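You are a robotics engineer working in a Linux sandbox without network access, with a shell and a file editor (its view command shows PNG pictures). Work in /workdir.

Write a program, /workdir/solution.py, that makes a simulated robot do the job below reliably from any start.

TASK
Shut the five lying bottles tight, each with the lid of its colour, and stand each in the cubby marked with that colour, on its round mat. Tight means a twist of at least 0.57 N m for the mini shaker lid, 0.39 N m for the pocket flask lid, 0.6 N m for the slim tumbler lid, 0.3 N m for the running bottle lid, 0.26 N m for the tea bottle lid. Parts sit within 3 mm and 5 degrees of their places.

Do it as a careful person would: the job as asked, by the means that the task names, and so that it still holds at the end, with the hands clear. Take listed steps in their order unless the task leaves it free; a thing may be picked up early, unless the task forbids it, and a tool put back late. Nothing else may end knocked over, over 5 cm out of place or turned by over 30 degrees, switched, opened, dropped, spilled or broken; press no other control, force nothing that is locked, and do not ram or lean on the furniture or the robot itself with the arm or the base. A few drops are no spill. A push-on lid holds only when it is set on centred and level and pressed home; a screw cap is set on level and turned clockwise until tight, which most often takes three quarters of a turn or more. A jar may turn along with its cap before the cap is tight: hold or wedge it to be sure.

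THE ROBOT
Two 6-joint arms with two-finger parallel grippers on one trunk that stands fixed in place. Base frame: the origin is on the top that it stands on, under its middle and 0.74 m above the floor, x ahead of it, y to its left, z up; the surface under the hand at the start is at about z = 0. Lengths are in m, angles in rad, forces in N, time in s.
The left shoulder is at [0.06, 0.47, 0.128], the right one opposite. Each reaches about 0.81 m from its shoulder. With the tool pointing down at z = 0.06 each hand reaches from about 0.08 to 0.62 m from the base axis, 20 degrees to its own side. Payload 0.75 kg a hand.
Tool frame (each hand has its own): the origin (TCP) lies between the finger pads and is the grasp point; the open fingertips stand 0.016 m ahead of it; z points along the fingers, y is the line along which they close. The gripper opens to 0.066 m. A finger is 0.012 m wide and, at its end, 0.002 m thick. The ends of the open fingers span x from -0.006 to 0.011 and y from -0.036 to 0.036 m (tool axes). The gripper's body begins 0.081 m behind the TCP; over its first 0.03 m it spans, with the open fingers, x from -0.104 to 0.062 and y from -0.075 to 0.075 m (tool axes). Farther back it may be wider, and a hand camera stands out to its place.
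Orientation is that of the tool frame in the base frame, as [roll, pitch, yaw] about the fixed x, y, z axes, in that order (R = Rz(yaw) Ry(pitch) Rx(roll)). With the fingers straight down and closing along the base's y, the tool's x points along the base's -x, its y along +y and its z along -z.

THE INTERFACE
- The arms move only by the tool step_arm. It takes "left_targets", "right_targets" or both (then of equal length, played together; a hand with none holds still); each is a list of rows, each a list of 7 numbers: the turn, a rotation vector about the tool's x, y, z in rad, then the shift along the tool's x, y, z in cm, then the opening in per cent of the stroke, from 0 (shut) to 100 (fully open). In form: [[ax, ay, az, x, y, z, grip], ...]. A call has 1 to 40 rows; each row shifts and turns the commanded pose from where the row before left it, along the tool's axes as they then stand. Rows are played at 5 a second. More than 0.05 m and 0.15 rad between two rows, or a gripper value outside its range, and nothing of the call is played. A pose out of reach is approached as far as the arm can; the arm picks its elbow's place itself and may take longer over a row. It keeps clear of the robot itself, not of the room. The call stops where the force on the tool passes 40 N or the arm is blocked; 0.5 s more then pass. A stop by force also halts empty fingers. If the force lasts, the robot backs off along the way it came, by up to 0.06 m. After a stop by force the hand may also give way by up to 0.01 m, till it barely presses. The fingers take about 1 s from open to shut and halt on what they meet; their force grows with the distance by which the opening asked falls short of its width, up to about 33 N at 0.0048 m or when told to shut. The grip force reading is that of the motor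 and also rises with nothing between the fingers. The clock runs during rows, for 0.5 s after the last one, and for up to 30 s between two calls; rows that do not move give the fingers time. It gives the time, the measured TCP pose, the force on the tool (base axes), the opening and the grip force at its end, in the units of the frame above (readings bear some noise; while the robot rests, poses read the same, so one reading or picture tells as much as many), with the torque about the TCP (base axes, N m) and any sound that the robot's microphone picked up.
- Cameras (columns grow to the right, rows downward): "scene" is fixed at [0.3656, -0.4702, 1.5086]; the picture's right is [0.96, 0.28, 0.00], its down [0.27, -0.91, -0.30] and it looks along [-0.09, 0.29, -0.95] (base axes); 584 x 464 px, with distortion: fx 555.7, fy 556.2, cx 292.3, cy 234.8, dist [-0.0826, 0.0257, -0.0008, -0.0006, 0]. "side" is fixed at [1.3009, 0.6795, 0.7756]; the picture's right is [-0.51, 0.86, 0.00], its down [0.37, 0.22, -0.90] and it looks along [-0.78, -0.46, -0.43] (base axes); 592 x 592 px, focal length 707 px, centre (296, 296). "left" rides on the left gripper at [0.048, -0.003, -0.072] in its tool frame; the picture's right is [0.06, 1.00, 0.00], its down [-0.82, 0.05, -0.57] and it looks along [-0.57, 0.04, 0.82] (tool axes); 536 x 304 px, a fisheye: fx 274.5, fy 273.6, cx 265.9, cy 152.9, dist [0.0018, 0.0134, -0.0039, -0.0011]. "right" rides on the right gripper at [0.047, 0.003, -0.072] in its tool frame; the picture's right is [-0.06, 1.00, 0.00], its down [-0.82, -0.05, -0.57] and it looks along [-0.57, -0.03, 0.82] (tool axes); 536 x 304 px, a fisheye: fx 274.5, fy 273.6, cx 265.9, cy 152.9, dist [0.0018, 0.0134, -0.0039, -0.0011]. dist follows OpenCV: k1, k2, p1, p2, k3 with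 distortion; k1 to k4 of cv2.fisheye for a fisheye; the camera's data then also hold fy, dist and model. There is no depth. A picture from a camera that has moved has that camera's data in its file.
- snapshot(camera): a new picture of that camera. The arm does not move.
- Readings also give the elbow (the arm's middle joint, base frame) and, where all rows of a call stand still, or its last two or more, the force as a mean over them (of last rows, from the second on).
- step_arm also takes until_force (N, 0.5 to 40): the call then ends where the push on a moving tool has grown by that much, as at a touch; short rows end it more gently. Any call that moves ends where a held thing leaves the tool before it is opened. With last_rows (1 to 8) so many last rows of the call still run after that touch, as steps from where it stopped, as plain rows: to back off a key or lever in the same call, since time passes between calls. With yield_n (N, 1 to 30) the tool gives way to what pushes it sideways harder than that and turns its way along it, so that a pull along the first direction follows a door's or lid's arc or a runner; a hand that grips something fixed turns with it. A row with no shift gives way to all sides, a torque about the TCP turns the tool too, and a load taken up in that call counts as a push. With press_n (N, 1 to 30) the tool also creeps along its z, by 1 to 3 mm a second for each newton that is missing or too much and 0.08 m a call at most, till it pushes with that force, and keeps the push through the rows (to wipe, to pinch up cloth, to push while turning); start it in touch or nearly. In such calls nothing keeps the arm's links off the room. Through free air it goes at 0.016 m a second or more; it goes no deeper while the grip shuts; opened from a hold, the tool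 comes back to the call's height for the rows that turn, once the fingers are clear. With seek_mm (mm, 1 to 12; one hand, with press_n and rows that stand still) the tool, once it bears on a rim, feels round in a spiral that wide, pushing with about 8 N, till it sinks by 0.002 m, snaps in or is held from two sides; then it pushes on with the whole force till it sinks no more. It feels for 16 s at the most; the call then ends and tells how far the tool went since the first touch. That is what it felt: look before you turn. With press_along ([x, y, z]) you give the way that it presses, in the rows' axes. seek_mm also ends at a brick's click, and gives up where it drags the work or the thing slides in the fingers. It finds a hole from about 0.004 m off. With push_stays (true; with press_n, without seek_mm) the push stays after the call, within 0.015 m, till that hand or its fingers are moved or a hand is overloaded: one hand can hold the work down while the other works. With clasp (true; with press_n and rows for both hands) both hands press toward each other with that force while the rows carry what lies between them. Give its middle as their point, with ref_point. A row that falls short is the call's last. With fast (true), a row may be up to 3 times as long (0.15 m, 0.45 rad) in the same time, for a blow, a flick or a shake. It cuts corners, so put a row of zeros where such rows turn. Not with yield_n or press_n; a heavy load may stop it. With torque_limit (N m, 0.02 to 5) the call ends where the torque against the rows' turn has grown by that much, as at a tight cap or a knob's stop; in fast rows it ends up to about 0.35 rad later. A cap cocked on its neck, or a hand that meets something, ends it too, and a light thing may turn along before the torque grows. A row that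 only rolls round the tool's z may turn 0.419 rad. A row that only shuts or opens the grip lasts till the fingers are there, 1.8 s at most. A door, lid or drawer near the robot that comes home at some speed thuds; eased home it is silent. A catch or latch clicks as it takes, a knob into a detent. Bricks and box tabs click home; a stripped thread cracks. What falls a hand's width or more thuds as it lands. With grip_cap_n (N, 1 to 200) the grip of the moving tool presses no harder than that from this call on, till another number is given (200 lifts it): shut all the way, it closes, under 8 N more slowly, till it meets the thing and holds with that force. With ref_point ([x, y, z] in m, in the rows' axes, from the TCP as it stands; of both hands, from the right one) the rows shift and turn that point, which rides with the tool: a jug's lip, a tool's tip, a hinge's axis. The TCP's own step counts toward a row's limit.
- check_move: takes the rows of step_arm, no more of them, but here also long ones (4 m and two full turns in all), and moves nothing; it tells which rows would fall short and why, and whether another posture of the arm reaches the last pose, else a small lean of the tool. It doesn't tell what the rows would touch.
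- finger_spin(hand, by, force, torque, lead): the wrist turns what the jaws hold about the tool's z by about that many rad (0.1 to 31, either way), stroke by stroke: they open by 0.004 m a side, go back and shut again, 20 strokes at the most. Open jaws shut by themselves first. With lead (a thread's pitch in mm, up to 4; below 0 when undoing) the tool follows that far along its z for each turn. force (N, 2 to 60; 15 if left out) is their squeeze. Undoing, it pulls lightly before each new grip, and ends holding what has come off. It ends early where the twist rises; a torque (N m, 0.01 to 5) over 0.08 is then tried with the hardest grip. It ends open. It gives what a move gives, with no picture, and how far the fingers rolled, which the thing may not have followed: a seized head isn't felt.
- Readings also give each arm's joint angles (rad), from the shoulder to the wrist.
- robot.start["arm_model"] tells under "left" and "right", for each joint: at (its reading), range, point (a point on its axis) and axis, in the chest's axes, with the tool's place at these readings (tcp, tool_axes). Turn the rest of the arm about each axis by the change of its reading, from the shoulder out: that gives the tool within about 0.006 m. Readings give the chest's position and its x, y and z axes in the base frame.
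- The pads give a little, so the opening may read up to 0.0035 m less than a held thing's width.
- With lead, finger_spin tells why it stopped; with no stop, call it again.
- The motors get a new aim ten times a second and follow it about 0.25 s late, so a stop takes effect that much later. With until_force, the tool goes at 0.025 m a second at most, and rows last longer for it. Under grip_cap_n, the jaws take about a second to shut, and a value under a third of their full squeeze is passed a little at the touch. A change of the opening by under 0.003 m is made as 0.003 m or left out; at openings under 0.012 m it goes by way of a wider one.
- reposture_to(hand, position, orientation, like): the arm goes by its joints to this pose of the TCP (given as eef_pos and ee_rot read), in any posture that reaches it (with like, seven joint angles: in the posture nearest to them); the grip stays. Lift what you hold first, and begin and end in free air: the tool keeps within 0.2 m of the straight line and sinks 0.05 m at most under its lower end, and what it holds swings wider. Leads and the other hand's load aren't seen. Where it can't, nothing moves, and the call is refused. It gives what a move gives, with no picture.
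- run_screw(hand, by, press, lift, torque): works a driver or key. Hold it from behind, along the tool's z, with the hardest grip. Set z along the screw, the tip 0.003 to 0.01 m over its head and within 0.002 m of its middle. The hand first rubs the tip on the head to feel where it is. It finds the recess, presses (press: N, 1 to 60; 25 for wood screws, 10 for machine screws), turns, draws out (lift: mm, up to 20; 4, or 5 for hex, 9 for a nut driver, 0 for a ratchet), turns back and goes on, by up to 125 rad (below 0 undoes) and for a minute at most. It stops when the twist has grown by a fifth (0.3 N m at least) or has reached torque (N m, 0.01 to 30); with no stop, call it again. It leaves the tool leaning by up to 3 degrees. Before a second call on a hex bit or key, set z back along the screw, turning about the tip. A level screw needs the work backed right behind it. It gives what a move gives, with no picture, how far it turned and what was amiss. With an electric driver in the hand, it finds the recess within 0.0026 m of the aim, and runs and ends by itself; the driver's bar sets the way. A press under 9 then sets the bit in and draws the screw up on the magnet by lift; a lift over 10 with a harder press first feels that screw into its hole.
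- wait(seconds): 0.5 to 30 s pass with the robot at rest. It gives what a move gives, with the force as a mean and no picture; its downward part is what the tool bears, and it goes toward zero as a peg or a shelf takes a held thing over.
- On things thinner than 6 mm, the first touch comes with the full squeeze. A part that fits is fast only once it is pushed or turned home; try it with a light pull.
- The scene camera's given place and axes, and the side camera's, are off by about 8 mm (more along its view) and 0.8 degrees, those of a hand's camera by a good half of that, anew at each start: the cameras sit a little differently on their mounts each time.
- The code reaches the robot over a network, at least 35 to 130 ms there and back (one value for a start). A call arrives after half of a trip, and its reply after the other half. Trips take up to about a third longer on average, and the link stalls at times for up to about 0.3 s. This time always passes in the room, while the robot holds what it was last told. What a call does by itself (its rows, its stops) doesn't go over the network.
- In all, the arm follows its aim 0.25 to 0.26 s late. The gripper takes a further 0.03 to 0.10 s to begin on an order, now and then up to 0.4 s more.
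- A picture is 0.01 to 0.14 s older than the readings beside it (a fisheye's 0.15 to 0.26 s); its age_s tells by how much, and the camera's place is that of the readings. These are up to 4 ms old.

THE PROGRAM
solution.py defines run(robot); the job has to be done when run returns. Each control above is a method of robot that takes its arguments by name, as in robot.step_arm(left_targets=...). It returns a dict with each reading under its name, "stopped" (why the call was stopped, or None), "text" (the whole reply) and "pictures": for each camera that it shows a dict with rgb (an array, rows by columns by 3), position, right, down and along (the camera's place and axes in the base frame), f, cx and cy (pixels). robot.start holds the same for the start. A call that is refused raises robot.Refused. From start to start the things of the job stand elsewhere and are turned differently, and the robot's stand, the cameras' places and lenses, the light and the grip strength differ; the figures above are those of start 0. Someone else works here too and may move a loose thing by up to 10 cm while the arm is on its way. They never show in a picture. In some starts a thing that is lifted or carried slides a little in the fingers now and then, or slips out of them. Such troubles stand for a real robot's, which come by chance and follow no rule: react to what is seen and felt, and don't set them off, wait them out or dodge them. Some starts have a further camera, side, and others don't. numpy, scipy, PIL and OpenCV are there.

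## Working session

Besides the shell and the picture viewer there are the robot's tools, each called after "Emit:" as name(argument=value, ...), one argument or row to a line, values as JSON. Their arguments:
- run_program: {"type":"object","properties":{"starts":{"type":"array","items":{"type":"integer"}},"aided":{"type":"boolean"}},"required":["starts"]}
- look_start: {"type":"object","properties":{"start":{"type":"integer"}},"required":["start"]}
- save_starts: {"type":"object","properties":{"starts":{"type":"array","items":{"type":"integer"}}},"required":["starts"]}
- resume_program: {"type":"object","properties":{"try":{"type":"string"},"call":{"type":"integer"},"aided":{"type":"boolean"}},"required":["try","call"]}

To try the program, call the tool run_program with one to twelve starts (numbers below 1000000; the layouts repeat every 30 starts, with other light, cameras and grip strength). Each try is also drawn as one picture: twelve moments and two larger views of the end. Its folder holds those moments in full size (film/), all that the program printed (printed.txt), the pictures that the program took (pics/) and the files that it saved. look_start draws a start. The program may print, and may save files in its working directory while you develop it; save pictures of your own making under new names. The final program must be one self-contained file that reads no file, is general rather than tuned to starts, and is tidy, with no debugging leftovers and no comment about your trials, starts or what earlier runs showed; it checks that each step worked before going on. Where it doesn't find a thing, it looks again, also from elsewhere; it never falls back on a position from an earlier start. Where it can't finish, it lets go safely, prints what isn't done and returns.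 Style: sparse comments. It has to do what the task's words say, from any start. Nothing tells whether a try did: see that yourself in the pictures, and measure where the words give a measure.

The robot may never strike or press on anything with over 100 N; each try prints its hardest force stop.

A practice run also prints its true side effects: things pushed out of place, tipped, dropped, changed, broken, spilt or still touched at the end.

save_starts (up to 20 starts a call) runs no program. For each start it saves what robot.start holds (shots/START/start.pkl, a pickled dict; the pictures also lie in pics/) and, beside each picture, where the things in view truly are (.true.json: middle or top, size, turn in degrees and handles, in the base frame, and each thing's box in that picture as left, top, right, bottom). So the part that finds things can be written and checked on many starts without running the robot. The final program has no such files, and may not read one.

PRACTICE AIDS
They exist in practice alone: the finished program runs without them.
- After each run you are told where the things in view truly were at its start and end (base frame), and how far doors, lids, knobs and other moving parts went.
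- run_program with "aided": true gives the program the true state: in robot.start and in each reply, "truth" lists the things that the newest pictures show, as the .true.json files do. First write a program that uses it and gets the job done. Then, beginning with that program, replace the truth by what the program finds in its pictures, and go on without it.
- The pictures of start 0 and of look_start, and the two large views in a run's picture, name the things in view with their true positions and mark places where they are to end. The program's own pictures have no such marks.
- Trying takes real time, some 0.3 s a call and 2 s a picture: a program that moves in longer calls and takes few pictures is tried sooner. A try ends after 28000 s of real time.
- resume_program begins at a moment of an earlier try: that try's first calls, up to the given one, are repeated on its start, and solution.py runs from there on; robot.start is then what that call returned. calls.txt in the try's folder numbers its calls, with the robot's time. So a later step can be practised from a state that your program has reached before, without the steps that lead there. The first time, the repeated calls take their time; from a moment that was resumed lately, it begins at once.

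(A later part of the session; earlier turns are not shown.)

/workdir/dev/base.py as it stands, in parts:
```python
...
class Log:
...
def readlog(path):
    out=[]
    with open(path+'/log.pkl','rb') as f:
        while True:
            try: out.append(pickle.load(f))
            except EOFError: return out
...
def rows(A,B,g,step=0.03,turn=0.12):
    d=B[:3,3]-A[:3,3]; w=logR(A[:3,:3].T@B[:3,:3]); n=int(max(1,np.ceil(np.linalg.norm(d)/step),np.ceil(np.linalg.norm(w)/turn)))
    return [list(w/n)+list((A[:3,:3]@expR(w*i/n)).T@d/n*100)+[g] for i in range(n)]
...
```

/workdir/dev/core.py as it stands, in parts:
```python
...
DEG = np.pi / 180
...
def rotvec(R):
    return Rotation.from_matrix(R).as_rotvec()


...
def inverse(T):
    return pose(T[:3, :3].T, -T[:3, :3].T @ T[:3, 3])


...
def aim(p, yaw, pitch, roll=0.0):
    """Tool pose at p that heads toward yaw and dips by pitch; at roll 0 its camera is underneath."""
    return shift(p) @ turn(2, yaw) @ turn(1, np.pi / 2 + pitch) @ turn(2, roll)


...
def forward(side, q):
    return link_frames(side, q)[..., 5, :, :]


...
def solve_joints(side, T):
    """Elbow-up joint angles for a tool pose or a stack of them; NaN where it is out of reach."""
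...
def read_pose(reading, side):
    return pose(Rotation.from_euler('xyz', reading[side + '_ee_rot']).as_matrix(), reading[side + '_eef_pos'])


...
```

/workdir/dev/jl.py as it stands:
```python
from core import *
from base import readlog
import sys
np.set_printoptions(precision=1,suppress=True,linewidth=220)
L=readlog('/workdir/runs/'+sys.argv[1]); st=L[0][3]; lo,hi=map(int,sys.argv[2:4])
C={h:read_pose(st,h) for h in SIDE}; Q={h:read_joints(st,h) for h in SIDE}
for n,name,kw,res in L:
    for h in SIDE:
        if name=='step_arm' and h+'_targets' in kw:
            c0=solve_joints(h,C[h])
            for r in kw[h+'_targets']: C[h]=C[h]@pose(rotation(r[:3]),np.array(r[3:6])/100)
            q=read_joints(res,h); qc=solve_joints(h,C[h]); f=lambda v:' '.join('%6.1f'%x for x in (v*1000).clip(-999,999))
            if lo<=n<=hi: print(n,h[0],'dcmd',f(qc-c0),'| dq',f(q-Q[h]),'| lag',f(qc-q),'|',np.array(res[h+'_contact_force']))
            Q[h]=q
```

```bash
cd /workdir/dev; python3 jl.py 005_start6 1 85 | cut -c1-200; python3 - <<'EOF'
from base import readlog
L=readlog('/workdir/runs/006_start0')
for n,name,kw,res in L[35:39]: print(n,name,kw,res['text'][:700])
EOF
```

```text
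1 l dcmd   -3.4  559.1 -325.8    1.7  185.1   -1.3 | dq   -0.9  559.0 -324.3   -1.1  185.5   -0.6 | lag   -2.6    0.1   -1.6    2.9   -0.4   -0.9 | [-10.9   0.5  -4.9]
2 l dcmd    0.0    0.0    0.0    0.0    0.0    0.0 | dq   -0.2   -0.2   -0.3    0.2   -0.4    0.1 | lag   -2.4    0.3   -1.3    2.7   -0.0   -1.0 | [-10.3  -0.6  -4.8]
4 l dcmd    0.0    0.0    0.0    0.0    0.0    0.0 | dq   -0.2    0.6   -1.2   -0.1    1.6   -0.2 | lag   -2.2   -0.3   -0.1    2.8   -1.6   -0.8 | [-8.8 -0.2 -4.1]
6 l dcmd    0.0    0.0    0.0    0.0    0.0    0.0 | dq   -0.2   -0.2   -0.3   -0.1   -1.1   -0.3 | lag   -2.1   -0.1    0.2    3.0   -0.5   -0.5 | [-5.7 -1.5 -2.2]
8 l dcmd    0.0    0.0    0.0    0.0    0.0    0.0 | dq   -0.0    0.5   -0.8   -0.0    0.3   -0.0 | lag   -2.1   -0.6    1.0    3.0   -0.9   -0.5 | [-6.4 -0.3 -2. ]
10 l dcmd    0.0    0.0    0.0    0.0    0.0    0.0 | dq    0.2    1.6   -1.2    0.1   -0.4    0.2 | lag   -2.3   -2.2    2.2    2.9   -0.4   -0.7 | [-6.  -1.2 -2.6]
12 l dcmd  412.7   40.1 -250.5  167.6   89.3  486.3 | dq  411.1   43.9 -253.9  161.9   90.3  484.6 | lag   -0.7   -6.0    5.6    8.5   -1.5    1.1 | [-11.9   6.   -8.9]
15 l dcmd  261.7   84.5  -20.8 -107.6 -214.1 -142.7 | dq  260.9   88.9  -28.7 -108.2 -206.9 -140.3 | lag    0.2  -10.4   13.6    9.1   -8.6   -1.4 | [-3.7  3.8 -0.3]
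18 l dcmd  111.0  -24.5  229.1  -60.1 -369.5  -81.9 | dq  109.2   -5.8  234.1  -57.8 -375.8  -78.9 | lag    2.0  -29.2    8.5    6.9   -2.3   -4.3 | [ 10.7 -10.4   3. ]
21 l dcmd    0.0    0.0   -0.0   -0.0    0.0  999.0 | dq    1.0   -6.7    6.0   -0.5    3.3  999.0 | lag    1.0  -22.5    2.6    7.4   -5.6    4.9 | [ 3.  -2.2 -0.8]
24 l dcmd    0.0    0.0    0.0    0.0   -0.0 -999.0 | dq    0.2   -2.1   -1.5   -4.9   -1.0 -999.0 | lag    0.8  -20.4    4.1   12.3   -4.5  -10.0 | [-0.4 -0.4 -0.8]
25 l dcmd    0.0    0.0    0.0    0.0    0.0  -76.6 | dq    0.1   -0.2   -0.1    0.5   -2.9  -79.0 | lag    0.7  -20.2    4.2   11.8   -1.7   -7.7 | [ 5.7 -5.2  1.9]
28 l dcmd    0.0    0.0   -0.0   -0.0    0.0 -999.0 | dq    0.4   -0.6   -0.0   -2.0    1.6 -999.0 | lag    0.3  -19.6    4.2   13.8   -3.3  -11.7 | [ 5.2 -3.9  1.3]
31 l dcmd    0.0   30.0  223.0   -0.0 -253.0  999.0 | dq   -0.5   11.4  218.9    1.8 -252.0  999.0 | lag    0.8   -1.0    8.3   12.0   -4.4    3.2 | [ 1.  -1.4  3. ]
34 l dcmd -133.9 -204.6  401.0  878.9 -521.4  999.0 | dq -127.9 -180.7  398.6  872.4 -524.3  999.0 | lag   -5.2  -24.9   10.8   18.5   -1.5   -3.1 | [ 7.8 -7.4 -1.5]
37 l dcmd -127.7  350.6 -394.0  144.5  704.2 -550.8 | dq -131.0  327.7 -379.3  147.1  698.7 -546.4 | lag   -1.9   -1.9   -3.9   15.8    4.0   -7.6 | [-8.8  4.6  0.5]
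40 l dcmd   70.9  143.1 -301.1 -333.8  509.2 -294.8 | dq   64.2  141.4 -295.7 -324.1  507.1 -289.4 | lag    4.8   -0.1   -9.3    6.2    6.1  -13.0 | [-10.8   8.2  -1.1]
43 l dcmd -176.5 -171.2  296.0 -154.7   -4.6 -234.4 | dq -167.6 -145.0  269.0 -148.7    4.9 -229.5 | lag   -4.1  -26.3   17.7    0.2   -3.3  -18.0 | [11.2 -6.4 -1.3]
46 l dcmd -110.5 -553.0  182.5 -201.7 -541.7  999.0 | dq -107.8 -565.4  196.9 -203.3 -545.9  999.0 | lag   -6.8  -13.9    3.3    1.8    0.9   -2.5 | [ 9.6 -3.8  2.9]
49 l dcmd  -99.7   37.5  -81.0 -317.4  143.4 -999.0 | dq  -98.9   19.5  -67.2 -319.2  142.0 -999.0 | lag   -7.6    4.1  -10.6    3.6    2.2  -14.5 | [-7.7  1.2 -5.3]
50 l dcmd   -5.0    1.9   -4.1  -15.9    7.2 -154.1 | dq   -5.9    4.4   -5.0  -14.5    8.4 -159.5 | lag   -6.7    1.6   -9.7    2.3    1.0   -9.1 | [-3.4  0.2 -1.8]
53 l dcmd  -18.3  171.5  236.8   32.4 -236.5  999.0 | dq  -19.2  165.0  222.7   30.4 -235.2  999.0 | lag   -5.8    8.1    4.4    4.3   -0.4    1.6 | [ 2.3 -0.1  3.6]
56 l dcmd   -0.5    3.0   -4.1   -0.1    1.1   -0.4 | dq   -1.5    3.2    1.1    1.0   -0.3    0.2 | lag   -4.8    7.9   -0.8    3.2    1.0    1.0 | [-2.2 -0.6  1.9]
57 l dcmd   -0.5    3.0   -4.1   -0.1    1.1   -0.4 | dq    0.0    0.8    0.0   -0.0   -0.3   -0.0 | lag   -5.3   10.1   -4.9    3.1    2.3    0.6 | [-3.9  0.4  0.8]
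58 l dcmd   -0.5    3.0   -4.1   -0.1    1.1   -0.4 | dq    0.8    4.2   -0.6   -0.2    3.2    0.5 | lag   -6.6    8.9   -8.4    3.2    0.2   -0.3 | [-8.3  1.2 -1. ]
59 l dcmd   -0.5    3.0   -4.1   -0.1    1.1   -0.4 | dq   -0.7    2.6    0.6    0.1   -1.4   -0.6 | lag   -6.3    9.3  -13.1    3.0    2.7   -0.2 | [-7.7  0.9  0.4]
60 l dcmd    0.5   -3.0    4.1    0.1   -1.1    0.4 | dq   -0.1    0.5   -0.9   -0.0    0.3   -0.0 | lag   -5.8    5.8   -8.1    3.1    1.3    0.3 | [-8.   0.3 -1.3]
61 l dcmd    0.5   -3.0    4.1    0.1   -1.1    0.4 | dq   -0.1    0.3   -0.6    0.2    0.6    0.9 | lag   -5.2    2.5   -3.4    3.0   -0.4   -0.2 | [-1.4  0.1 -1. ]
62 l dcmd    0.5   -3.0    4.1    0.1   -1.1    0.4 | dq    0.0    0.0    0.0    0.0    0.0    0.0 | lag   -4.7   -0.6    0.7    3.1   -1.5    0.2 | [-1.1 -0.7  0. ]
63 l dcmd    0.5   -3.0    4.1    0.1   -1.1    0.4 | dq   -0.5   -1.0    1.0    0.4   -5.4   -0.4 | lag   -3.7   -2.6    3.8    2.8    2.8    1.0 | [ 4.6 -0.7  2.1]
64 l dcmd   -5.2   -1.1    1.5   -0.9   -0.2   -4.9 | dq   -0.7    0.8    0.9   -0.7    0.2    0.9 | lag   -8.2   -4.5    4.4    2.6    2.4   -4.8 | [ 6.7 -1.8  1.8]
65 l dcmd   -5.2   -1.1    1.5   -0.9   -0.2   -5.0 | dq   -8.2    0.1    3.6    0.3    0.6   -1.1 | lag   -5.1   -5.7    2.2    1.5    1.5   -8.6 | [ 6.8 -1.1  1.3]
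66 l dcmd    5.2    1.1   -1.5    0.9    0.2    5.0 | dq    0.0   -0.8    1.0    0.0   -0.6    0.0 | lag    0.0   -3.8   -0.2    2.3    2.3   -3.7 | [ 1.4 -0.3  0.1]
67 l dcmd    5.2    1.1   -1.5    0.9    0.2    4.9 | dq    0.7   -0.1    0.1    0.3    0.0    0.4 | lag    4.5   -2.7   -1.8    3.0    2.5    0.8 | [2.7 0.3 0. ]
68 l dcmd    0.0   -2.2   -4.1   -0.0    6.3    0.2 | dq   -0.2   -0.7    1.1    0.4    3.7   -0.2 | lag    4.7   -4.2   -7.1    2.5    5.1    1.2 | [-0.1  0.5 -2.4]
69 l dcmd    0.0   -2.1   -4.2   -0.0    6.3    0.2 | dq    0.4    0.8   -0.8   -0.6    5.7    0.3 | lag    4.3   -7.1  -10.4    3.1    5.8    1.1 | [-0.5  1.3 -3.4]
70 l dcmd    0.0    2.1    4.2    0.0   -6.3   -0.2 | dq    0.2   -0.2   -0.2   -0.0   -0.4    0.2 | lag    4.1   -4.7   -6.1    3.1   -0.2    0.8 | [-0.9  0.7 -2.1]
71 l dcmd    0.0    2.2    4.1    0.0   -6.3   -0.2 | dq   -0.5   -0.1   -0.3    0.1   -6.0   -0.3 | lag    4.6   -2.4   -1.6    3.1   -0.5    0.8 | [ 1.2  0.5 -0.5]
72 l dcmd -453.9 -301.6 -262.9  -32.4  392.8 -445.6 | dq -448.8 -295.8 -249.9  -23.6  390.2 -436.8 | lag   -0.5   -8.2  -14.7   -5.6    2.1   -8.0 | [ 0.4 -1.  -3.9]
73 r dcmd -622.3  391.8   25.6   -1.4    2.6 -624.5 | dq -619.7  394.0   23.2    4.9    0.9 -620.3 | lag   -2.1   -2.3    2.5   -6.8    1.5   -3.5 | [-4.   0.9 -0.7]
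74 r dcmd    0.0    0.0    0.0    0.0    0.0    0.0 | dq   -0.2    0.3    0.0   -0.1   -0.0   -0.2 | lag   -1.9   -2.5    2.4   -6.7    1.5   -3.4 | [-3.9  0.7 -0.1]
76 r dcmd    0.0    0.0    0.0    0.0    0.0    0.0 | dq   -0.2    5.1   -1.0   -0.1    2.6   -0.1 | lag   -1.7   -7.6    3.5   -6.6   -1.1   -3.2 | [-8.   1.  -3.9]
78 r dcmd    0.0    0.0    0.0    0.0    0.0    0.0 | dq   -0.1    0.4   -0.7    0.1    0.6   -2.2 | lag   -1.6   -8.0    4.1   -6.6   -1.7   -1.0 | [-1.9  0.7 -1.3]
80 r dcmd    0.0    0.0    0.0    0.0    0.0    0.0 | dq   -0.2   -0.0    0.0   -0.1    0.0   -0.2 | lag   -1.4   -8.0    4.1   -6.5   -1.7   -0.8 | [-3.4  1.2 -0.8]
82 r dcmd    0.0    0.0    0.0    0.0    0.0    0.0 | dq   -0.4   -0.1   -0.1    2.5   -0.5   -1.9 | lag   -0.9   -7.9    4.2   -9.1   -1.2    1.1 | [-1.9  0.3 -1.5]
84 r dcmd  412.7   40.1 -250.5  167.6   89.3  486.3 | dq  405.1   31.2 -239.2  156.5   85.2  480.2 | lag    6.6    1.0   -7.1    2.0    2.8    7.2 | [-10.7  -5.8  -7.1]
35 step_arm {'left_targets': [[0.004911027289597493, 0.0017954434408324344, -0.0027686446775667495, 0.03171917717122441, -0.09493013174320941, -0.07103065466086966, 100], [0.0, 0.0, 0.0, 0.0, 0.0, 0.0, 100]]} clock: 39.3
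left_eef_pos: [0.4622, -0.1109, 0.2591]
left_ee_rot: [3.119, 0.953, 2.192]
left_contact_force: [5.4, -8.0, 4.7]
left_ft_torque: [0.25, -0.03, -0.05]
left_width: 0.066
left_gripper_force: 0.0
left_joint angles: [0.979, 0.785, 0.0, 0.527, -0.061, 0.88, 0.054]
left_elbow: [0.2019, 0.2589, 0.2979]
right_eef_pos: [0.2683, -0.2321, 0.3762]
right_ee_rot: [-3.127, -0.009, -3.14]
right_contact_force: [0.0, 0.7, 0.6]
right_ft_torque: [0.01, 0.0, 0.03]
right_width: 0.066
right_gripper_force: 0.1
right_joint angles: [0.853, -0.003, 0.0, 1.059, -0.002, 2.103, 0.85]
right_elbow: [0.098, -0.426, 0.428]
left joints allow a turn about the tool's z of: [2.967, -2.967]
chest position: [0.0, 0.0002,
36 step_arm {'left_targets': [[0.004685334990937136, 0.003039333525636893, 0.006350406809197965, 0.49564304935125203, -0.1339251720587631, 0.9018078771826088, 100], [0.0, 0.0, 0.0, 0.0, 0.0, 0.0, 100]]} clock: 40.3
left_eef_pos: [0.4637, -0.1148, 0.2507]
left_ee_rot: [3.132, 0.944, 2.201]
left_contact_force: [-9.0, 11.5, -4.0]
left_ft_torque: [0.0, -0.03, 0.05]
left_width: 0.066
left_gripper_force: 0.1
left_joint angles: [0.977, 0.813, 0.0, 0.497, -0.052, 0.888, 0.054]
left_elbow: [0.2049, 0.255, 0.2909]
right_eef_pos: [0.2683, -0.2321, 0.3762]
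right_ee_rot: [-3.127, -0.009, -3.14]
right_contact_force: [0.1, 0.3, -0.3]
right_ft_torque: [-0.04, 0.04, 0.0]
right_width: 0.066
right_gripper_force: 0.0
right_joint angles: [0.853, -0.003, 0.0, 1.059, -0.002, 2.103, 0.85]
right_elbow: [0.098, -0.426, 0.428]
left joints allow a turn about the tool's z of: [2.967, -2.967]
chest position: [0.0, 0.000
37 step_arm {'left_targets': [[-0.003453415093735535, -0.008357959757965936, 0.009206754425990093, -0.20115588877381296, 0.0464703064573635, -0.22676541715800635, 100], [0.0, 0.0, 0.0, 0.0, 0.0, 0.0, 100]]} clock: 41.3
left_eef_pos: [0.4647, -0.1161, 0.2443]
left_ee_rot: [3.112, 0.944, 2.178]
left_contact_force: [10.4, -15.8, 4.2]
left_ft_torque: [0.11, 0.14, 0.07]
left_width: 0.066
left_gripper_force: 0.0
left_joint angles: [0.977, 0.813, 0.0, 0.52, -0.054, 0.864, 0.044]
left_elbow: [0.2049, 0.255, 0.2909]
right_eef_pos: [0.2683, -0.2321, 0.3762]
right_ee_rot: [-3.127, -0.009, -3.14]
right_contact_force: [0.4, 0.3, -0.4]
right_ft_torque: [0.03, 0.0, 0.06]
right_width: 0.066
right_gripper_force: 0.1
right_joint angles: [0.853, -0.003, 0.0, 1.061, -0.002, 2.103, 0.85]
right_elbow: [0.098, -0.426, 0.428]
left joints allow a turn about the tool's z of: [2.967, -2.967]
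chest position: [0.0, 0.0002,
38 step_arm {'left_targets': [[0.0011375437155858343, -0.019770238935134035, -0.012725472431356135, -0.9558373456760472, -0.009062991023062184, -0.702963830030906, 100], [0.0, 0.0, 0.0, 0.0, 0.0, 0.0, 100]]} clock: 42.2
left_eef_pos: [0.4644, -0.1156, 0.2512]
left_ee_rot: [3.121, 0.953, 2.19]
left_contact_force: [-0.3, 0.0, -2.0]
left_ft_torque: [0.06, -0.08, -0.05]
left_width: 0.066
left_gripper_force: 0.1
left_joint angles: [0.977, 0.813, 0.0, 0.501, -0.056, 0.876, 0.051]
left_elbow: [0.2049, 0.255, 0.2909]
right_eef_pos: [0.2683, -0.2321, 0.3762]
right_ee_rot: [-3.127, -0.009, -3.14]
right_contact_force: [0.5, 1.6, 0.2]
right_ft_torque: [-0.03, 0.04, 0.0]
right_width: 0.066
right_gripper_force: 0.0
right_joint angles: [0.853, -0.003, 0.0, 1.061, -0.002, 2.103, 0.85]
right_elbow: [0.098, -0.426, 0.428]
left joints allow a turn about the tool's z of: [2.967, -2.967]
chest position: [0.0, 0.0002
```

```bash
cd /workdir; cat > solution.py <<'EOF'
import sys; sys.path.insert(0,'/workdir/dev')
from core import *
from base import Log
def run(robot):
    robot=Log(robot); h='left'; C=[read_pose(robot.start,h)]
    def go(q,n,rest=1):
        q0=solve_joints(h,C[0]); rows=[]
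        for k in range(1,n+1):
            T=forward(h,q0+(q-q0)*k/n); S=inverse(C[0])@T; C[0]=T; rows.append([*rotvec(S[:3,:3]).tolist(),*(100*S[:3,3]).tolist(),100])
        return robot.step_arm(left_targets=rows+[[0]*6+[100]]*rest)
    q=solve_joints(h,aim([.38,.12,.18],-45*DEG,90*DEG)); go(q,20)
    for j in range(6):
        for d in [1]*7+[-1]*9+[1]*2:
            q[j]+=d*(.005 if j in (1,2) else .004); go(q,1,0)
    for k in range(3): robot.wait(seconds=1.)
    for j in (1,2):
        for n in (1,3,8):
            for d in (1,1,-1,-1): q[j]+=d*.03; go(q,n,0)
EOF
```

```text
(no output)
```

Emit:
run_program(
  starts=[0],
  aided=true,
)

```text
start 0: the program ran to its end; ended at 125 s after 136 calls; force stops 0; side effects: none; picture: runs/007_start0/film.png
truly, at the start (base frame, m): mini shaker middle [0.358, -0.395, 0.028], turned 95.0 degrees; pocket flask middle [0.397, 0.337, 0.024], turned 95.0 degrees; slim tumbler middle [0.408, -0.161, 0.027], turned 103.0 degrees; running bottle middle [0.332, 0.479, 0.027], turned 101.0 degrees; tea bottle middle [0.372, -0.262, 0.026], turned 93.0 degrees; mini shaker lid middle [0.35, 0.063, 0.015], turned 98.0 degrees; pocket flask lid middle [0.422, -0.07, 0.016], turned 97.0 degrees; slim tumbler lid middle [0.328, 0.161, 0.014], turned 100.0 degrees; running bottle lid middle [0.451, 0.048, 0.018], turned 98.0 degrees; tea bottle lid middle [0.384, 0.258, 0.014], turned 94.0 degrees
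truly, at the end (base frame, m): mini shaker middle [0.358, -0.395, 0.028], turned 95.0 degrees; pocket flask middle [0.397, 0.337, 0.024], turned 95.0 degrees; slim tumbler middle [0.408, -0.161, 0.027], turned 103.0 degrees; running bottle middle [0.332, 0.479, 0.027], turned 101.0 degrees; tea bottle middle [0.372, -0.262, 0.026], turned 93.0 degrees; mini shaker lid middle [0.35, 0.063, 0.015], turned 98.0 degrees; pocket flask lid middle [0.422, -0.07, 0.016], turned 97.0 degrees; slim tumbler lid middle [0.328, 0.161, 0.014], turned 100.0 degrees; running bottle lid middle [0.451, 0.048, 0.018], turned 98.0 degrees; tea bottle lid middle [0.384, 0.258, 0.014], turned 94.0 degrees
```

```bash
cd /workdir/dev; python3 jl.py 007_start0 1 200 | sed 's/ -0.0/    ./g; s/  0.0/    ./g' | cut -c1-190
```

```text
1 l dcmd  835.1  741.8 -428.3   -1.6 -329.5   50.8 | dq  833.6  745.2 -415.0  -12.1 -327.0   50.4 | lag    1.5   -3.4  -13.2   10.4   -2.6      . | [-7.4  8.7 -3.2]
2 l dcmd    4.0      .      .      .      .      . | dq    0.5    0.8   -3.9   -0.7    0.8    0.3 | lag    5.0   -4.2   -9.4   11.1   -3.4   -0.3 | [-8.   9.5 -3.3]
3 l dcmd    4.0      .      .      .      .      . | dq    3.3    0.9   -1.3    1.1    0.1   -0.1 | lag    5.7   -5.1   -8.0   10.0   -3.4   -0.2 | [-5.   5.7 -2.6]
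4 l dcmd    4.0      .      .      .      .      . | dq    4.8    1.6   -1.3      .    0.2   -0.1 | lag    4.8   -6.7   -6.8   10.0   -3.6      . | [-6.9  8.9 -3.2]
5 l dcmd    4.0      .      .      .      .      . | dq    3.5   -0.7   -0.2    0.5    0.6    0.4 | lag    5.3   -6.0   -6.6    9.6   -4.2   -0.4 | [-6.   6.5 -2.8]
6 l dcmd    4.0      .      .      .      .      . | dq    3.8    1.2   -1.4    1.2   -2.0   -0.2 | lag    5.6   -7.2   -5.2    8.4   -2.2   -0.2 | [-3.7  5.4 -1.5]
7 l dcmd    4.0      .      .      .      .      . | dq    7.3    1.0   -2.8   -1.1    6.9    0.2 | lag    2.3   -8.3   -2.4    9.5   -9.0   -0.4 | [-6.6  7.2 -3. ]
8 l dcmd    4.0      .      .      .      .      . | dq    5.3   -0.2    0.8   -3.8   -6.1    0.3 | lag    0.9   -8.1   -3.1   13.3   -3.0   -0.6 | [-1.9  3.3 -1.2]
9 l dcmd   -4.0      .      .      .      .      . | dq    0.1   -0.2    0.4   -0.6   -0.8    0.1 | lag   -3.2   -7.9   -3.5   13.9   -2.2   -0.7 | [-4.4  6.7 -2.7]
10 l dcmd   -4.0      .      .      .      .      . | dq    0.1    0.1   -0.5      .    0.9    0.1 | lag   -7.3   -7.9   -3.0   13.9   -3.1   -0.8 | [-3.5  2.7 -0.2]
11 l dcmd   -4.0      .      .      .      .      . | dq   -3.6    0.4   -1.1    0.6   -2.1   -0.4 | lag   -7.6   -8.3   -1.9   13.3   -1.0   -0.4 | [ 1.  -1.   1.5]
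12 l dcmd   -4.0      .      .      .      .      . | dq   -3.6    0.5      .      .    0.8    0.3 | lag   -8.1   -8.8   -1.9   13.3   -1.8   -0.7 | [-4.7  6.  -2.3]
13 l dcmd   -4.0      .      .      .      .      . | dq   -2.0   -0.2   -0.1    0.1    3.0      . | lag  -10.1   -8.6   -1.8   13.2   -4.8   -0.6 | [-5.3  6.5 -2.4]
14 l dcmd   -4.0      .      .      .      .      . | dq   -8.0   -0.3    0.2   -0.7   -3.2    0.7 | lag   -6.0   -8.3   -2.0   13.9   -1.7   -1.3 | [-1.6  1.8 -0.1]
15 l dcmd   -4.0      .      .      .      .      . | dq   -3.3    0.2   -0.2    1.4   -0.4   -0.2 | lag   -6.7   -8.5   -1.8   12.5   -1.3   -1.1 | [-5.3  5.7 -2.3]
16 l dcmd   -4.0      .      .      .      .      . | dq   -4.0    0.6   -3.2   -0.1    5.7   -0.7 | lag   -6.7   -9.1    1.4   12.6   -7.0   -0.4 | [-8.3  8.7 -4. ]
17 l dcmd   -4.0      .      .      .      .      . | dq   -3.7    1.4   -3.1   -0.5    3.0    0.2 | lag   -7.0  -10.6    4.5   13.2  -10.0   -0.5 | [-4.1  2.6 -1.4]
18 l dcmd    4.0      .      .      .      .      . | dq   -0.1    0.1   -0.2      .   -0.1   -0.1 | lag   -2.9  -10.7    4.7   13.2  -10.0   -0.4 | [-3.7  3.7 -1.2]
19 l dcmd    4.0      .      .      .      .      . | dq   -0.1      .      .    0.2      .    1.3 | lag    1.2  -10.7    4.7   13.0  -10.0   -1.7 | [-1.4  4.2  0. ]
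20 l dcmd      .    5.0      .      .      .      . | dq    0.3      .   -0.2   -0.1   -2.7    0.2 | lag    1.0   -5.7    5.0   13.1   -7.3   -1.9 | [-4.1  5.2 -0.9]
21 l dcmd      .    5.0      .      .      .      . | dq   -0.6    1.5    2.9    1.3   -3.0   -0.4 | lag    1.6   -2.3    2.1   11.8   -4.3   -1.5 | [-2.9  4.8  0. ]
22 l dcmd      .    5.0      .      .      .      . | dq   -0.4    4.5   -0.5    0.6   -0.4   -0.3 | lag    2.0   -1.8    2.5   11.2   -3.9   -1.2 | [-1.2  3.3  1.5]
23 l dcmd      .    5.0      .      .      .      . | dq    0.4   10.2    0.3    1.8    2.6    0.2 | lag    1.7   -7.0    2.2    9.3   -6.5   -1.5 | [-4.7  6.1 -1.6]
24 l dcmd      .    5.0      .      .      .      . | dq    0.5    0.2    0.1      .   -4.6    0.4 | lag    1.2   -2.2    2.2    9.3   -2.0   -1.8 | [-2.5  3.2  1.2]
25 l dcmd      .    5.0      .      .      .      . | dq   -1.1    8.1      .   -2.6    2.4   -0.7 | lag    2.2   -5.3    2.2   11.9   -4.3   -1.1 | [-4.2  4.5 -0.3]
26 l dcmd      .    5.0      .      .      .      . | dq    0.3    3.0   -0.5    0.1   -0.8    0.2 | lag    1.9   -3.3    2.7   11.8   -3.5   -1.3 | [0.7 0.8 1.8]
27 l dcmd      .   -5.0      .      .      .      . | dq    0.4    0.3   -0.4   -0.5    3.8    0.2 | lag    1.5   -8.7    3.1   12.3   -7.3   -1.5 | [-4.3  5.8 -2.2]
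28 l dcmd      .   -5.0      .      .      .      . | dq   -0.2   -0.1    0.4    1.9   -2.1   -0.1 | lag    1.7  -13.6    2.7   10.4   -5.3   -1.4 | [-0.1  1.2  0.2]
29 l dcmd      .   -5.0      .      .      .      . | dq    0.8   -0.2    0.2    0.3    3.3    0.5 | lag    1.0  -18.4    2.5   10.1   -8.6   -1.9 | [-1.8  1.3 -1.3]
30 l dcmd      .   -5.0      .      .      .      . | dq      .   -0.3    1.6   -0.4   -7.8   -1.3 | lag    1.0  -23.0    0.9   10.5   -0.7   -0.6 | [ 8.6 -9.1  3.4]
31 l dcmd      .   -5.0      .      .      .      . | dq      .    0.5   -3.6    0.1    8.1   -0.1 | lag    0.9  -28.5    4.5   10.4   -8.9   -0.6 | [-0.5  1.5 -2.1]
32 l dcmd      .   -5.0      .      .      .      . | dq   -0.1   -0.7      .    0.5   -2.2      . | lag    1.1  -32.8    4.5    9.8   -6.7   -0.5 | [ 4.9 -5.8 -0.7]
33 l dcmd      .   -5.0      .      .      .      . | dq    0.6   -1.5   -0.6   -0.5    0.3    0.4 | lag    0.4  -36.3    5.1   10.4   -7.0   -0.9 | [ 2.1 -3.3 -2.1]
34 l dcmd      .   -5.0      .      .      .      . | dq      .   -6.7   -0.7   -3.5    0.3      . | lag    0.4  -34.6    5.9   13.9   -7.4   -0.9 | [ 5.3 -5.1 -0.5]
35 l dcmd      .   -5.0      .      .      .      . | dq   -0.4   -5.0    0.8    1.7   -2.2   -0.2 | lag    0.8  -34.6    5.0   12.2   -5.1   -0.7 | [ 5.1 -4.4 -1.4]
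36 l dcmd      .    5.0      .      .      .      . | dq    0.4   -0.4    0.3   -0.7   -3.7    0.3 | lag    0.4  -29.2    4.8   12.9   -1.4   -1.0 | [ 7.1 -7.5  1.9]
37 l dcmd      .    5.0      .      .      .      . | dq   -0.2      .    1.2    1.4    3.1   -0.2 | lag    0.7  -24.2    3.6   11.5   -4.5   -0.8 | [ 2.2 -1.9 -1.4]
38 l dcmd      .      .    5.0      .      .      . | dq   -0.1   -0.4    0.2    0.6   -2.3      . | lag    0.8  -23.8    8.4   10.9   -2.2   -0.8 | [ 7.3 -8.5  3.4]
39 l dcmd      .      .    5.0      .      .      . | dq    0.4   -0.4    0.3   -0.7    4.5    0.2 | lag    0.3  -23.4   13.0   11.6   -6.7   -1.0 | [ 8.  -7.   1.7]
40 l dcmd      .      .    5.0      .      .      . | dq    0.8   -0.3    9.9   -0.9   -2.8    0.5 | lag   -0.4  -23.1    8.1   12.6   -3.9   -1.5 | [ 8.2 -8.8  2.7]
41 l dcmd      .      .    5.0      .      .      . | dq   -1.2    0.2    5.1    2.5   -1.7   -0.8 | lag    0.8  -23.3    8.0   10.1   -2.2   -0.7 | [ 8.5 -7.7  3. ]
42 l dcmd      .      .    5.0      .      .      . | dq    0.9   -0.5    3.5   -0.3    2.8    0.6 | lag   -0.2  -22.8    9.5   10.4   -5.0   -1.3 | [ 6.6 -8.1  2.8]
43 l dcmd      .      .    5.0      .      .      . | dq   -0.5   -0.5    7.3      .   -3.7   -0.3 | lag    0.3  -22.3    7.2   10.4   -1.3   -1.1 | [ 7.7 -8.1  2.4]
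44 l dcmd      .      .    5.0      .      .      . | dq    0.3    0.5   -1.2    0.3    8.8    0.1 | lag      .  -22.9   13.3   10.0  -10.2   -1.2 | [-0.6  3.3 -1.9]
45 l dcmd      .      .   -5.0      .      .      . | dq    0.2   -0.1   -0.2      .   -1.9    0.2 | lag   -0.2  -22.8    8.6   10.0   -8.3   -1.3 | [ 2.4 -4.1 -0.2]
46 l dcmd      .      .   -5.0      .      .      . | dq   -0.1   -0.6    1.1   -0.1   -2.8      . | lag   -0.1  -22.2    2.4   10.2   -5.5   -1.3 | [-1.8  3.3 -3.3]
47 l dcmd      .      .   -5.0      .      .      . | dq      .    0.5   -1.8      .    0.7      . | lag   -0.1  -22.7   -0.8   10.2   -6.2   -1.3 | [-2.   2.2 -2.6]
48 l dcmd      .      .   -5.0      .      .      . | dq    0.3   -0.5   -5.7    0.6    2.4    0.2 | lag   -0.3  -22.2   -0.1    9.6   -8.6   -1.4 | [-0.5  1.8 -2.3]
49 l dcmd      .      .   -5.0      .      .      . | dq    0.3   -0.5   -1.8   -0.9   -7.2    0.3 | lag   -0.7  -21.7   -3.2   10.5   -1.4   -1.7 | [ 3.3 -3.5 -0.8]
50 l dcmd      .      .   -5.0      .      .      . | dq    0.5    0.3   -4.5    0.1    3.4    0.3 | lag   -1.1  -22.1   -3.8   10.3   -4.8   -2.0 | [-3.9  4.  -4.6]
51 l dcmd      .      .   -5.0      .      .      . | dq   -0.4   -0.1  -13.1    0.3    7.3   -0.3 | lag   -0.8  -21.9    4.4   10.0  -12.1   -1.7 | [-2.8  2.8 -3.1]
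52 l dcmd      .      .   -5.0      .      .      . | dq   -0.4   -0.4      .    0.5   -3.6   -0.2 | lag   -0.4  -21.5   -0.6    9.5   -8.6   -1.5 | [-2.6  2.9 -3.8]
53 l dcmd      .      .   -5.0      .      .      . | dq    0.4   -0.4   -7.7   -0.1    2.3    0.2 | lag   -0.7  -21.1    2.1    9.6  -10.9   -1.7 | [-3.1  3.9 -4.3]
54 l dcmd      .      .    5.0      .      .      . | dq   -0.1    0.8    0.9   -0.4  -10.1    0.7 | lag   -0.6  -21.9    6.2   10.1   -0.8   -2.4 | [ 7.4 -8.3  2.9]
55 l dcmd      .      .    5.0      .      .      . | dq      .   -0.8    1.7    0.1    1.7      . | lag   -0.7  -21.2    9.5   10.0   -2.5   -2.4 | [ 6.3 -6.5  2.3]
56 l dcmd      .      .      .    4.0      .      . | dq    0.2   -0.5    2.1      .   -0.7    0.1 | lag   -0.8  -20.6    7.4   13.9   -1.7   -2.5 | [ 7.7 -6.2  2.5]
57 l dcmd      .      .      .    4.0      .      . | dq    0.4    0.3    0.4    0.5    0.2    0.3 | lag   -1.2  -21.0    7.0   17.5   -1.9   -2.8 | [ 7.4 -8.1  2.3]
58 l dcmd      .      .      .    4.0      .      . | dq   -0.6    0.1    0.4    9.9    6.4   -0.4 | lag   -0.6  -21.0    6.6   11.6   -8.4   -2.4 | [-2.   3.5 -2.8]
59 l dcmd      .      .      .    4.0      .      . | dq    0.1   -0.2    0.1      .    0.2    0.1 | lag   -0.8  -20.8    6.5   15.5   -8.5   -2.5 | [-1.7  2.  -1.8]
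60 l dcmd      .      .      .    4.0      .      . | dq   -0.1   -0.6    0.7    5.4   -5.4   -0.1 | lag   -0.6  -20.2    5.8   14.1   -3.1   -2.4 | [ 5.7 -6.3  1.5]
61 l dcmd      .      .      .    4.0      .      . | dq      .    0.2   -0.3    1.4    1.9      . | lag   -0.7  -20.5    6.1   16.7   -5.0   -2.4 | [ 4.2 -3.3  0.1]
62 l dcmd      .      .      .    4.0      .      . | dq    0.4      .   -0.1    7.9    3.0    0.4 | lag   -1.1  -20.4    6.2   12.8   -8.0   -2.8 | [ 0.9 -1.7 -0.6]
63 l dcmd      .      .      .   -4.0      .      . | dq   -0.2      .   -0.1   -2.8   -3.0   -0.2 | lag   -0.9  -20.4    6.3   11.6   -4.9   -2.6 | [ 5.5 -6.3  2.4]
64 l dcmd      .      .      .   -4.0      .      . | dq    0.1   -0.2    1.2   -0.7   -2.1    0.1 | lag   -1.0  -20.2    5.1    8.3   -2.9   -2.7 | [ 6.3 -5.9  2.1]
65 l dcmd      .      .      .   -4.0      .      . | dq   -0.1    0.1    0.1      .    0.7   -0.1 | lag   -0.9  -20.2    5.0    4.3   -3.6   -2.6 | [ 7.  -6.9  1.9]
66 l dcmd      .      .      .   -4.0      .      . | dq    0.2   -0.3    0.5   -8.8    5.4    0.1 | lag   -1.1  -20.0    4.6    9.1   -8.9   -2.7 | [ 0.8 -1.1 -0.3]
67 l dcmd      .      .      .   -4.0      .      . | dq   -0.1    0.1   -0.1      .   -0.5   -0.1 | lag   -1.0  -20.0    4.7    5.1   -8.5   -2.6 | [ 2.3 -2.5  2.1]
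68 l dcmd      .      .      .   -4.0      .      . | dq    0.1   -0.7    0.1   -5.5    0.1      . | lag   -1.0  -19.3    4.6    6.6   -8.6   -2.6 | [ 1.8 -1.6 -1.5]
69 l dcmd      .      .      .   -4.0      .      . | dq   -0.1    0.1   -0.4   -3.3    0.5   -0.1 | lag   -1.0  -19.4    5.0    5.9   -9.1   -2.6 | [-0.6  0.8 -0.4]
70 l dcmd      .      .      .   -4.0      .      . | dq    0.5      .      .   -4.9    0.2    0.3 | lag   -1.5  -19.4    5.0    6.8   -9.2   -2.9 | [-0.5  0.6 -1.1]
71 l dcmd      .      .      .   -4.0      .      . | dq   -0.9    0.2   -0.5   -5.9    0.1   -0.7 | lag   -0.6  -19.6    5.5    8.7   -9.3   -2.2 | [-2.8  4.4 -3.2]
72 l dcmd      .      .      .    4.0      .      . | dq    0.5   -0.5    0.4   -1.3   -0.8    0.4 | lag   -1.1  -19.1    5.1   14.0   -8.5   -2.6 | [-2.4  1.8 -0.7]
73 l dcmd      .      .      .    4.0      .      . | dq   -0.4   -0.1   -0.2    5.4   -5.9   -0.2 | lag   -0.7  -19.0    5.3   12.6   -2.7   -2.4 | [ 2.6 -2.3  0.7]
74 l dcmd      .      .      .      .    4.0      . | dq      .    0.4    1.0    0.1    1.1      . | lag   -0.7  -19.3    4.3   12.5    0.2   -2.4 | [ 7.5 -8.6  3.3]
75 l dcmd      .      .      .      .    4.0      . | dq    0.5    0.3    0.2   -0.4    4.7    0.3 | lag   -1.2  -19.6    4.1   12.9   -0.5   -2.7 | [ 3.9 -4.9  1.2]
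76 l dcmd      .      .      .      .    4.0      . | dq      .      .      .      .      .      . | lag   -1.2  -19.6    4.1   12.9    3.5   -2.7 | [ 5.6 -5.4  2.4]
77 l dcmd      .      .      .      .    4.0      . | dq      .   -0.4    0.1    0.2    6.9      . | lag   -1.3  -19.3    3.9   12.7    0.6   -2.6 | [ 3.  -4.7  0.6]
78 l dcmd      .      .      .      .    4.0      . | dq   -0.3    0.2   -0.1    0.9    8.4   -0.3 | lag   -0.9  -19.5    4.0   11.8   -3.8   -2.3 | [-0.6  1.4 -1.5]
79 l dcmd      .      .      .      .    4.0      . | dq    0.1   -0.6    0.8      .   -0.4    0.1 | lag   -1.1  -18.8    3.3   11.8    0.6   -2.4 | [ 6.7 -7.3  2.8]
80 l dcmd      .      .      .      .    4.0      . | dq    0.2   -0.5    0.7    0.2    7.5    0.1 | lag   -1.3  -18.4    2.5   11.5   -2.9   -2.5 | [-0.2  0.7 -1. ]
81 l dcmd      .      .      .      .   -4.0      . | dq   -0.1    0.2   -0.6      .    1.9   -0.1 | lag   -1.1  -18.6    3.1   11.5   -8.8   -2.4 | [-2.3  3.7 -3.1]
82 l dcmd      .      .      .      .   -4.0      . | dq    0.1    0.3   -1.4   -0.3   -8.2    0.1 | lag   -1.2  -18.8    4.5   11.8   -4.6   -2.5 | [ 3.3 -1.8  1.2]
83 l dcmd      .      .      .      .   -4.0      . | dq   -0.1    0.1   -0.2      .   -0.1   -0.1 | lag   -1.1  -19.0    4.6   11.8   -8.6   -2.4 | [-0.4  0.1 -1. ]
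84 l dcmd      .      .      .      .   -4.0      . | dq    0.4   -0.2    0.4   -0.5   -9.9    0.3 | lag   -1.4  -18.7    4.2   12.3   -2.7   -2.8 | [ 6.7 -6.8  2.8]
85 l dcmd      .      .      .      .   -4.0      . | dq      .   -0.3    1.6      .   -1.6      . | lag   -1.4  -18.4    2.6   12.3   -5.0   -2.8 | [ 1.8 -3.2 -0.3]
86 l dcmd      .      .      .      .   -4.0      . | dq    0.1   -0.1   -0.1      .   -0.1    0.1 | lag   -1.6  -18.3    2.7   12.3   -8.9   -2.9 | [ 3.9 -2.2  1.2]
87 l dcmd      .      .      .      .   -4.0      . | dq   -0.4   -0.2    0.1   -0.3   -6.9   -0.2 | lag   -1.2  -18.1    2.6   12.6   -6.0   -2.7 | [ 3.6 -3.2  0.1]
88 l dcmd      .      .      .      .   -4.0      . | dq      .      .      .      .      .      . | lag   -1.2  -18.1    2.6   12.6  -10.0   -2.7 | [-2.7  2.7 -2.1]
89 l dcmd      .      .      .      .   -4.0      . | dq    0.6   -0.2    1.5   -0.9  -11.9    0.5 | lag   -1.7  -17.9    1.0   13.4   -2.2   -3.1 | [ 5.2 -6.5  1.4]
90 l dcmd      .      .      .      .    4.0      . | dq      .   -0.1    0.5      .      .      . | lag   -1.7  -17.8    0.6   13.4    1.9   -3.2 | [ 7.5 -8.   3. ]
91 l dcmd      .      .      .      .    4.0      . | dq    0.2   -0.5    0.9    1.1   10.3    0.1 | lag   -1.9  -17.3   -0.4   12.4   -4.5   -3.2 | [ 0.2 -0.3 -1. ]
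92 l dcmd      .      .      .      .      .    4.0 | dq      .      .      .      .      .      . | lag   -1.9  -17.3   -0.4   12.4   -4.5    0.8 | [ 0.8 -0.5 -1.1]
93 l dcmd      .      .      .      .      .    4.0 | dq   -0.4    0.4   -0.9    0.8    3.7    4.7 | lag   -1.6  -17.7    0.6   11.6   -8.2    0.1 | [-2.2  4.1 -2.3]
94 l dcmd      .      .      .      .      .    4.0 | dq    0.1      .   -0.3      .    0.1    0.1 | lag   -1.7  -17.7    0.9   11.6   -8.3    4.0 | [-3.   2.3 -2.8]
95 l dcmd      .      .      .      .      .    4.0 | dq    0.3   -0.3    2.4      .   -8.7    7.3 | lag   -2.0  -17.4   -1.6   11.6    0.4    0.7 | [ 9.7 -8.8  2.5]
96 l dcmd      .      .      .      .      .    4.0 | dq    0.1   -0.1    0.5    0.9    2.6    4.1 | lag   -2.1  -17.3   -2.1   10.8   -2.3    0.6 | [-0.2 -0.3 -2.2]
97 l dcmd      .      .      .      .      .    4.0 | dq      .    0.2   -0.7      .    0.8      . | lag   -2.1  -17.5   -1.4   10.8   -3.1    4.6 | [-0.5  0.5 -1.4]
98 l dcmd      .      .      .      .      .    4.0 | dq      .    0.1   -0.4   -3.4    0.5    5.7 | lag   -2.1  -17.6   -1.0   14.2   -3.6    3.0 | [ 1.5 -0.9 -1. ]
99 l dcmd      .      .      .      .      .   -4.0 | dq   -0.1   -0.1   -0.1    0.2    0.1    1.3 | lag   -2.0  -17.4   -0.9   14.0   -3.8   -2.3 | [ 1.6 -1.4  0.3]
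100 l dcmd      .      .      .      .      .   -4.0 | dq      .   -0.1   -0.1      .    0.1      . | lag   -2.0  -17.3   -0.8   14.0   -3.9   -6.3 | [-0.2  1.  -1.4]
101 l dcmd      .      .      .      .      .   -4.0 | dq    0.8   -0.5    0.4    0.1    3.7   -2.8 | lag   -2.8  -16.8   -1.2   13.9   -7.6   -7.4 | [-4.9  4.9 -3.9]
102 l dcmd      .      .      .      .      .   -4.0 | dq   -0.2      .   -0.3    0.1    0.1   -0.8 | lag   -2.6  -16.8   -0.9   13.8   -7.7  -10.6 | [-4.   3.6 -2.4]
103 l dcmd      .      .      .      .      .   -4.0 | dq   -0.3   -0.3   -0.2    1.2   -0.3   -0.2 | lag   -2.2  -16.5   -0.7   12.6   -7.3  -14.4 | [-3.7  4.  -3.9]
104 l dcmd      .      .      .      .      .   -4.0 | dq   -0.3   -0.6    0.6    4.6   -3.2  -14.2 | lag   -1.9  -15.9   -1.3    8.0   -4.1   -4.2 | [ 0.5 -2.7 -0.6]
105 l dcmd      .      .      .      .      .   -4.0 | dq    0.2    0.1   -0.8   -3.3   -0.9   -2.2 | lag   -2.1  -16.0   -0.5   11.2   -3.2   -6.0 | [ 0.5 -1.1 -1.5]
106 l dcmd      .      .      .      .      .   -4.0 | dq   -0.5      .    0.1    1.4    1.1   -5.0 | lag   -1.6  -16.0   -0.6    9.8   -4.2   -5.0 | [-0.9  0.3 -0.3]
107 l dcmd      .      .      .      .      .   -4.0 | dq   -0.1   -0.4    0.2   -0.1   -0.9   -0.1 | lag   -1.5  -15.6   -0.8    9.9   -3.4   -8.9 | [-0.9 -0.6 -0.6]
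108 l dcmd      .      .      .      .      .    4.0 | dq      .      .      .      .      .      . | lag   -1.5  -15.6   -0.8    9.9   -3.4   -4.9 | [-0.3 -0.9 -0.6]
109 l dcmd      .      .      .      .      .    4.0 | dq      .    0.3   -0.8      .    0.7      . | lag   -1.5  -15.9    0.1    9.9   -4.0   -0.9 | [-3.4  2.4 -2.6]
113 l dcmd      .   30.0      .      .      .      . | dq   -0.1   21.5   -1.8   -0.5    1.6   -0.1 | lag   -1.4   -7.4    1.9   10.4   -5.6   -0.8 | [-4.5  6.3 -1.2]
114 l dcmd      .   30.0      .      .      .      . | dq   -0.3   32.8   -2.2   -1.7    2.7   -0.6 | lag   -1.1  -10.1    4.1   12.0   -8.3   -0.2 | [-8.5  9.9 -3.8]
115 l dcmd      .  -30.0      .      .      .      . | dq   -0.2   -9.3   -2.5    1.6    1.3    0.2 | lag   -0.9  -30.8    6.7   10.4   -9.6   -0.4 | [ 6.9 -7.5  0.6]
116 l dcmd      .  -30.0      .      .      .      . | dq    0.8  -33.6   -1.2   -0.5   -3.9    0.6 | lag   -1.8  -27.2    7.8   11.0   -5.7   -1.1 | [ 9.8 -9.8  2.8]
117 l dcmd      .   30.0      .      .      .      . | dq   -0.3    9.6    6.9   -0.7   -0.6   -0.2 | lag   -1.5   -6.9    1.0   11.7   -5.1   -0.9 | [-4.1  5.  -0.6]
118 l dcmd      .   30.0      .      .      .      . | dq   -0.7   24.4    1.5    1.3   -3.0   -0.8 | lag   -0.8   -1.3   -0.6   10.4   -2.2   -0.1 | [-3.3  3.3  1.2]
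119 l dcmd      .  -30.0      .      .      .      . | dq    0.4      .   -0.9    0.1    3.6    0.6 | lag   -1.2  -31.3    0.3   10.3   -5.8   -0.6 | [ 1.3 -3.1 -3.5]
120 l dcmd      .  -30.0      .      .      .      . | dq    0.1  -29.4   -1.9   -0.8    3.9    0.1 | lag   -1.3  -31.9    2.2   11.1   -9.7   -0.8 | [ 0.8 -3.2 -4.1]
121 l dcmd      .   30.0      .      .      .      . | dq   -0.1    3.2      .    0.5   -7.2      . | lag   -1.3   -5.1    2.2   10.5   -2.5   -0.8 | [-2.9  3.4  0.1]
122 l dcmd      .   30.0      .      .      .      . | dq   -0.6   29.7   -2.4      .   -1.9   -0.8 | lag   -0.7   -4.8    4.6   10.5   -0.6      . | [-1.   1.8  2.7]
123 l dcmd      .  -30.0      .      .      .      . | dq    0.7   -1.2   -1.0    0.3    8.5    0.7 | lag   -1.4  -33.6    5.6   10.2   -9.2   -0.7 | [ 3.6 -4.1 -1.3]
124 l dcmd      .  -30.0      .      .      .      . | dq    0.3  -34.8      .   -2.8   -7.2    0.3 | lag   -1.7  -28.8    5.6   13.0   -1.9   -1.1 | [ 8. -8.  2.]
125 l dcmd      .      .   30.0      .      .      . | dq      .    0.4   27.8    1.1   -0.7      . | lag   -1.7  -29.2    7.8   11.9   -1.2   -1.0 | [ 10.1 -10.4   2.4]
126 l dcmd      .      .   30.0      .      .      . | dq   -1.0   -2.2   33.5    1.9   -2.6   -0.7 | lag   -0.7  -27.0    4.3   10.0    1.3   -0.4 | [  9.7 -10.4   2.2]
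127 l dcmd      .      .  -30.0      .      .      . | dq    0.1   -0.6  -14.1   -3.0    2.5    0.1 | lag   -0.8  -26.4  -11.5   13.0   -1.2   -0.4 | [ 0.2  1.  -4.4]
128 l dcmd      .      .  -30.0      .      .      . | dq    0.8   -0.3  -32.0    2.3    2.2    0.6 | lag   -1.7  -26.1   -9.6   10.6   -3.4   -1.0 | [ 0.4  0.7 -4.3]
129 l dcmd      .      .   30.0      .      .      . | dq      .   -0.1   16.3   -0.9   -3.8      . | lag   -1.7  -26.0    4.1   11.5    0.5   -1.0 | [ 9.  -9.9  2. ]
130 l dcmd      .      .   30.0      .      .      . | dq      .   -0.6   33.3   -2.1   -2.1      . | lag   -1.7  -25.4    0.8   13.7    2.6   -1.0 | [ 6.9 -7.3  0.6]
131 l dcmd      .      .  -30.0      .      .      . | dq      .      .  -20.2    1.2    3.4      . | lag   -1.6  -25.5   -9.0   12.5   -0.8   -1.0 | [-0.5  1.7 -4.4]
132 l dcmd      .      .  -30.0      .      .      . | dq   -0.1   -0.6  -40.2   -0.4    5.5   -0.1 | lag   -1.5  -24.9    1.2   12.9   -6.3   -0.9 | [-3.6  4.8 -4.5]
133 l dcmd      .      .   30.0      .      .      . | dq    0.2   -0.5   18.6    1.1   -2.6    0.1 | lag   -1.7  -24.5   12.6   11.7   -3.7   -1.0 | [ 7.2 -8.1  2.6]
134 l dcmd      .      .   30.0      .      .      . | dq    0.5   -1.0   33.2   -0.2   -3.2    1.0 | lag   -2.2  -23.5    9.4   11.9   -0.6   -2.0 | [ 7.6 -9.   2.8]
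135 l dcmd      .      .  -30.0      .      .      . | dq      .    0.1  -22.4    0.7    6.8   -0.7 | lag   -2.2  -23.5    1.8   11.2   -7.4   -1.3 | [-4.1  5.2 -4.1]
136 l dcmd      .      .  -30.0      .      .      . | dq      .    0.1  -30.5    2.0    5.0   -1.3 | lag   -2.2  -23.7    2.4    9.2  -12.4      . | [-4.   4.  -4.2]
```

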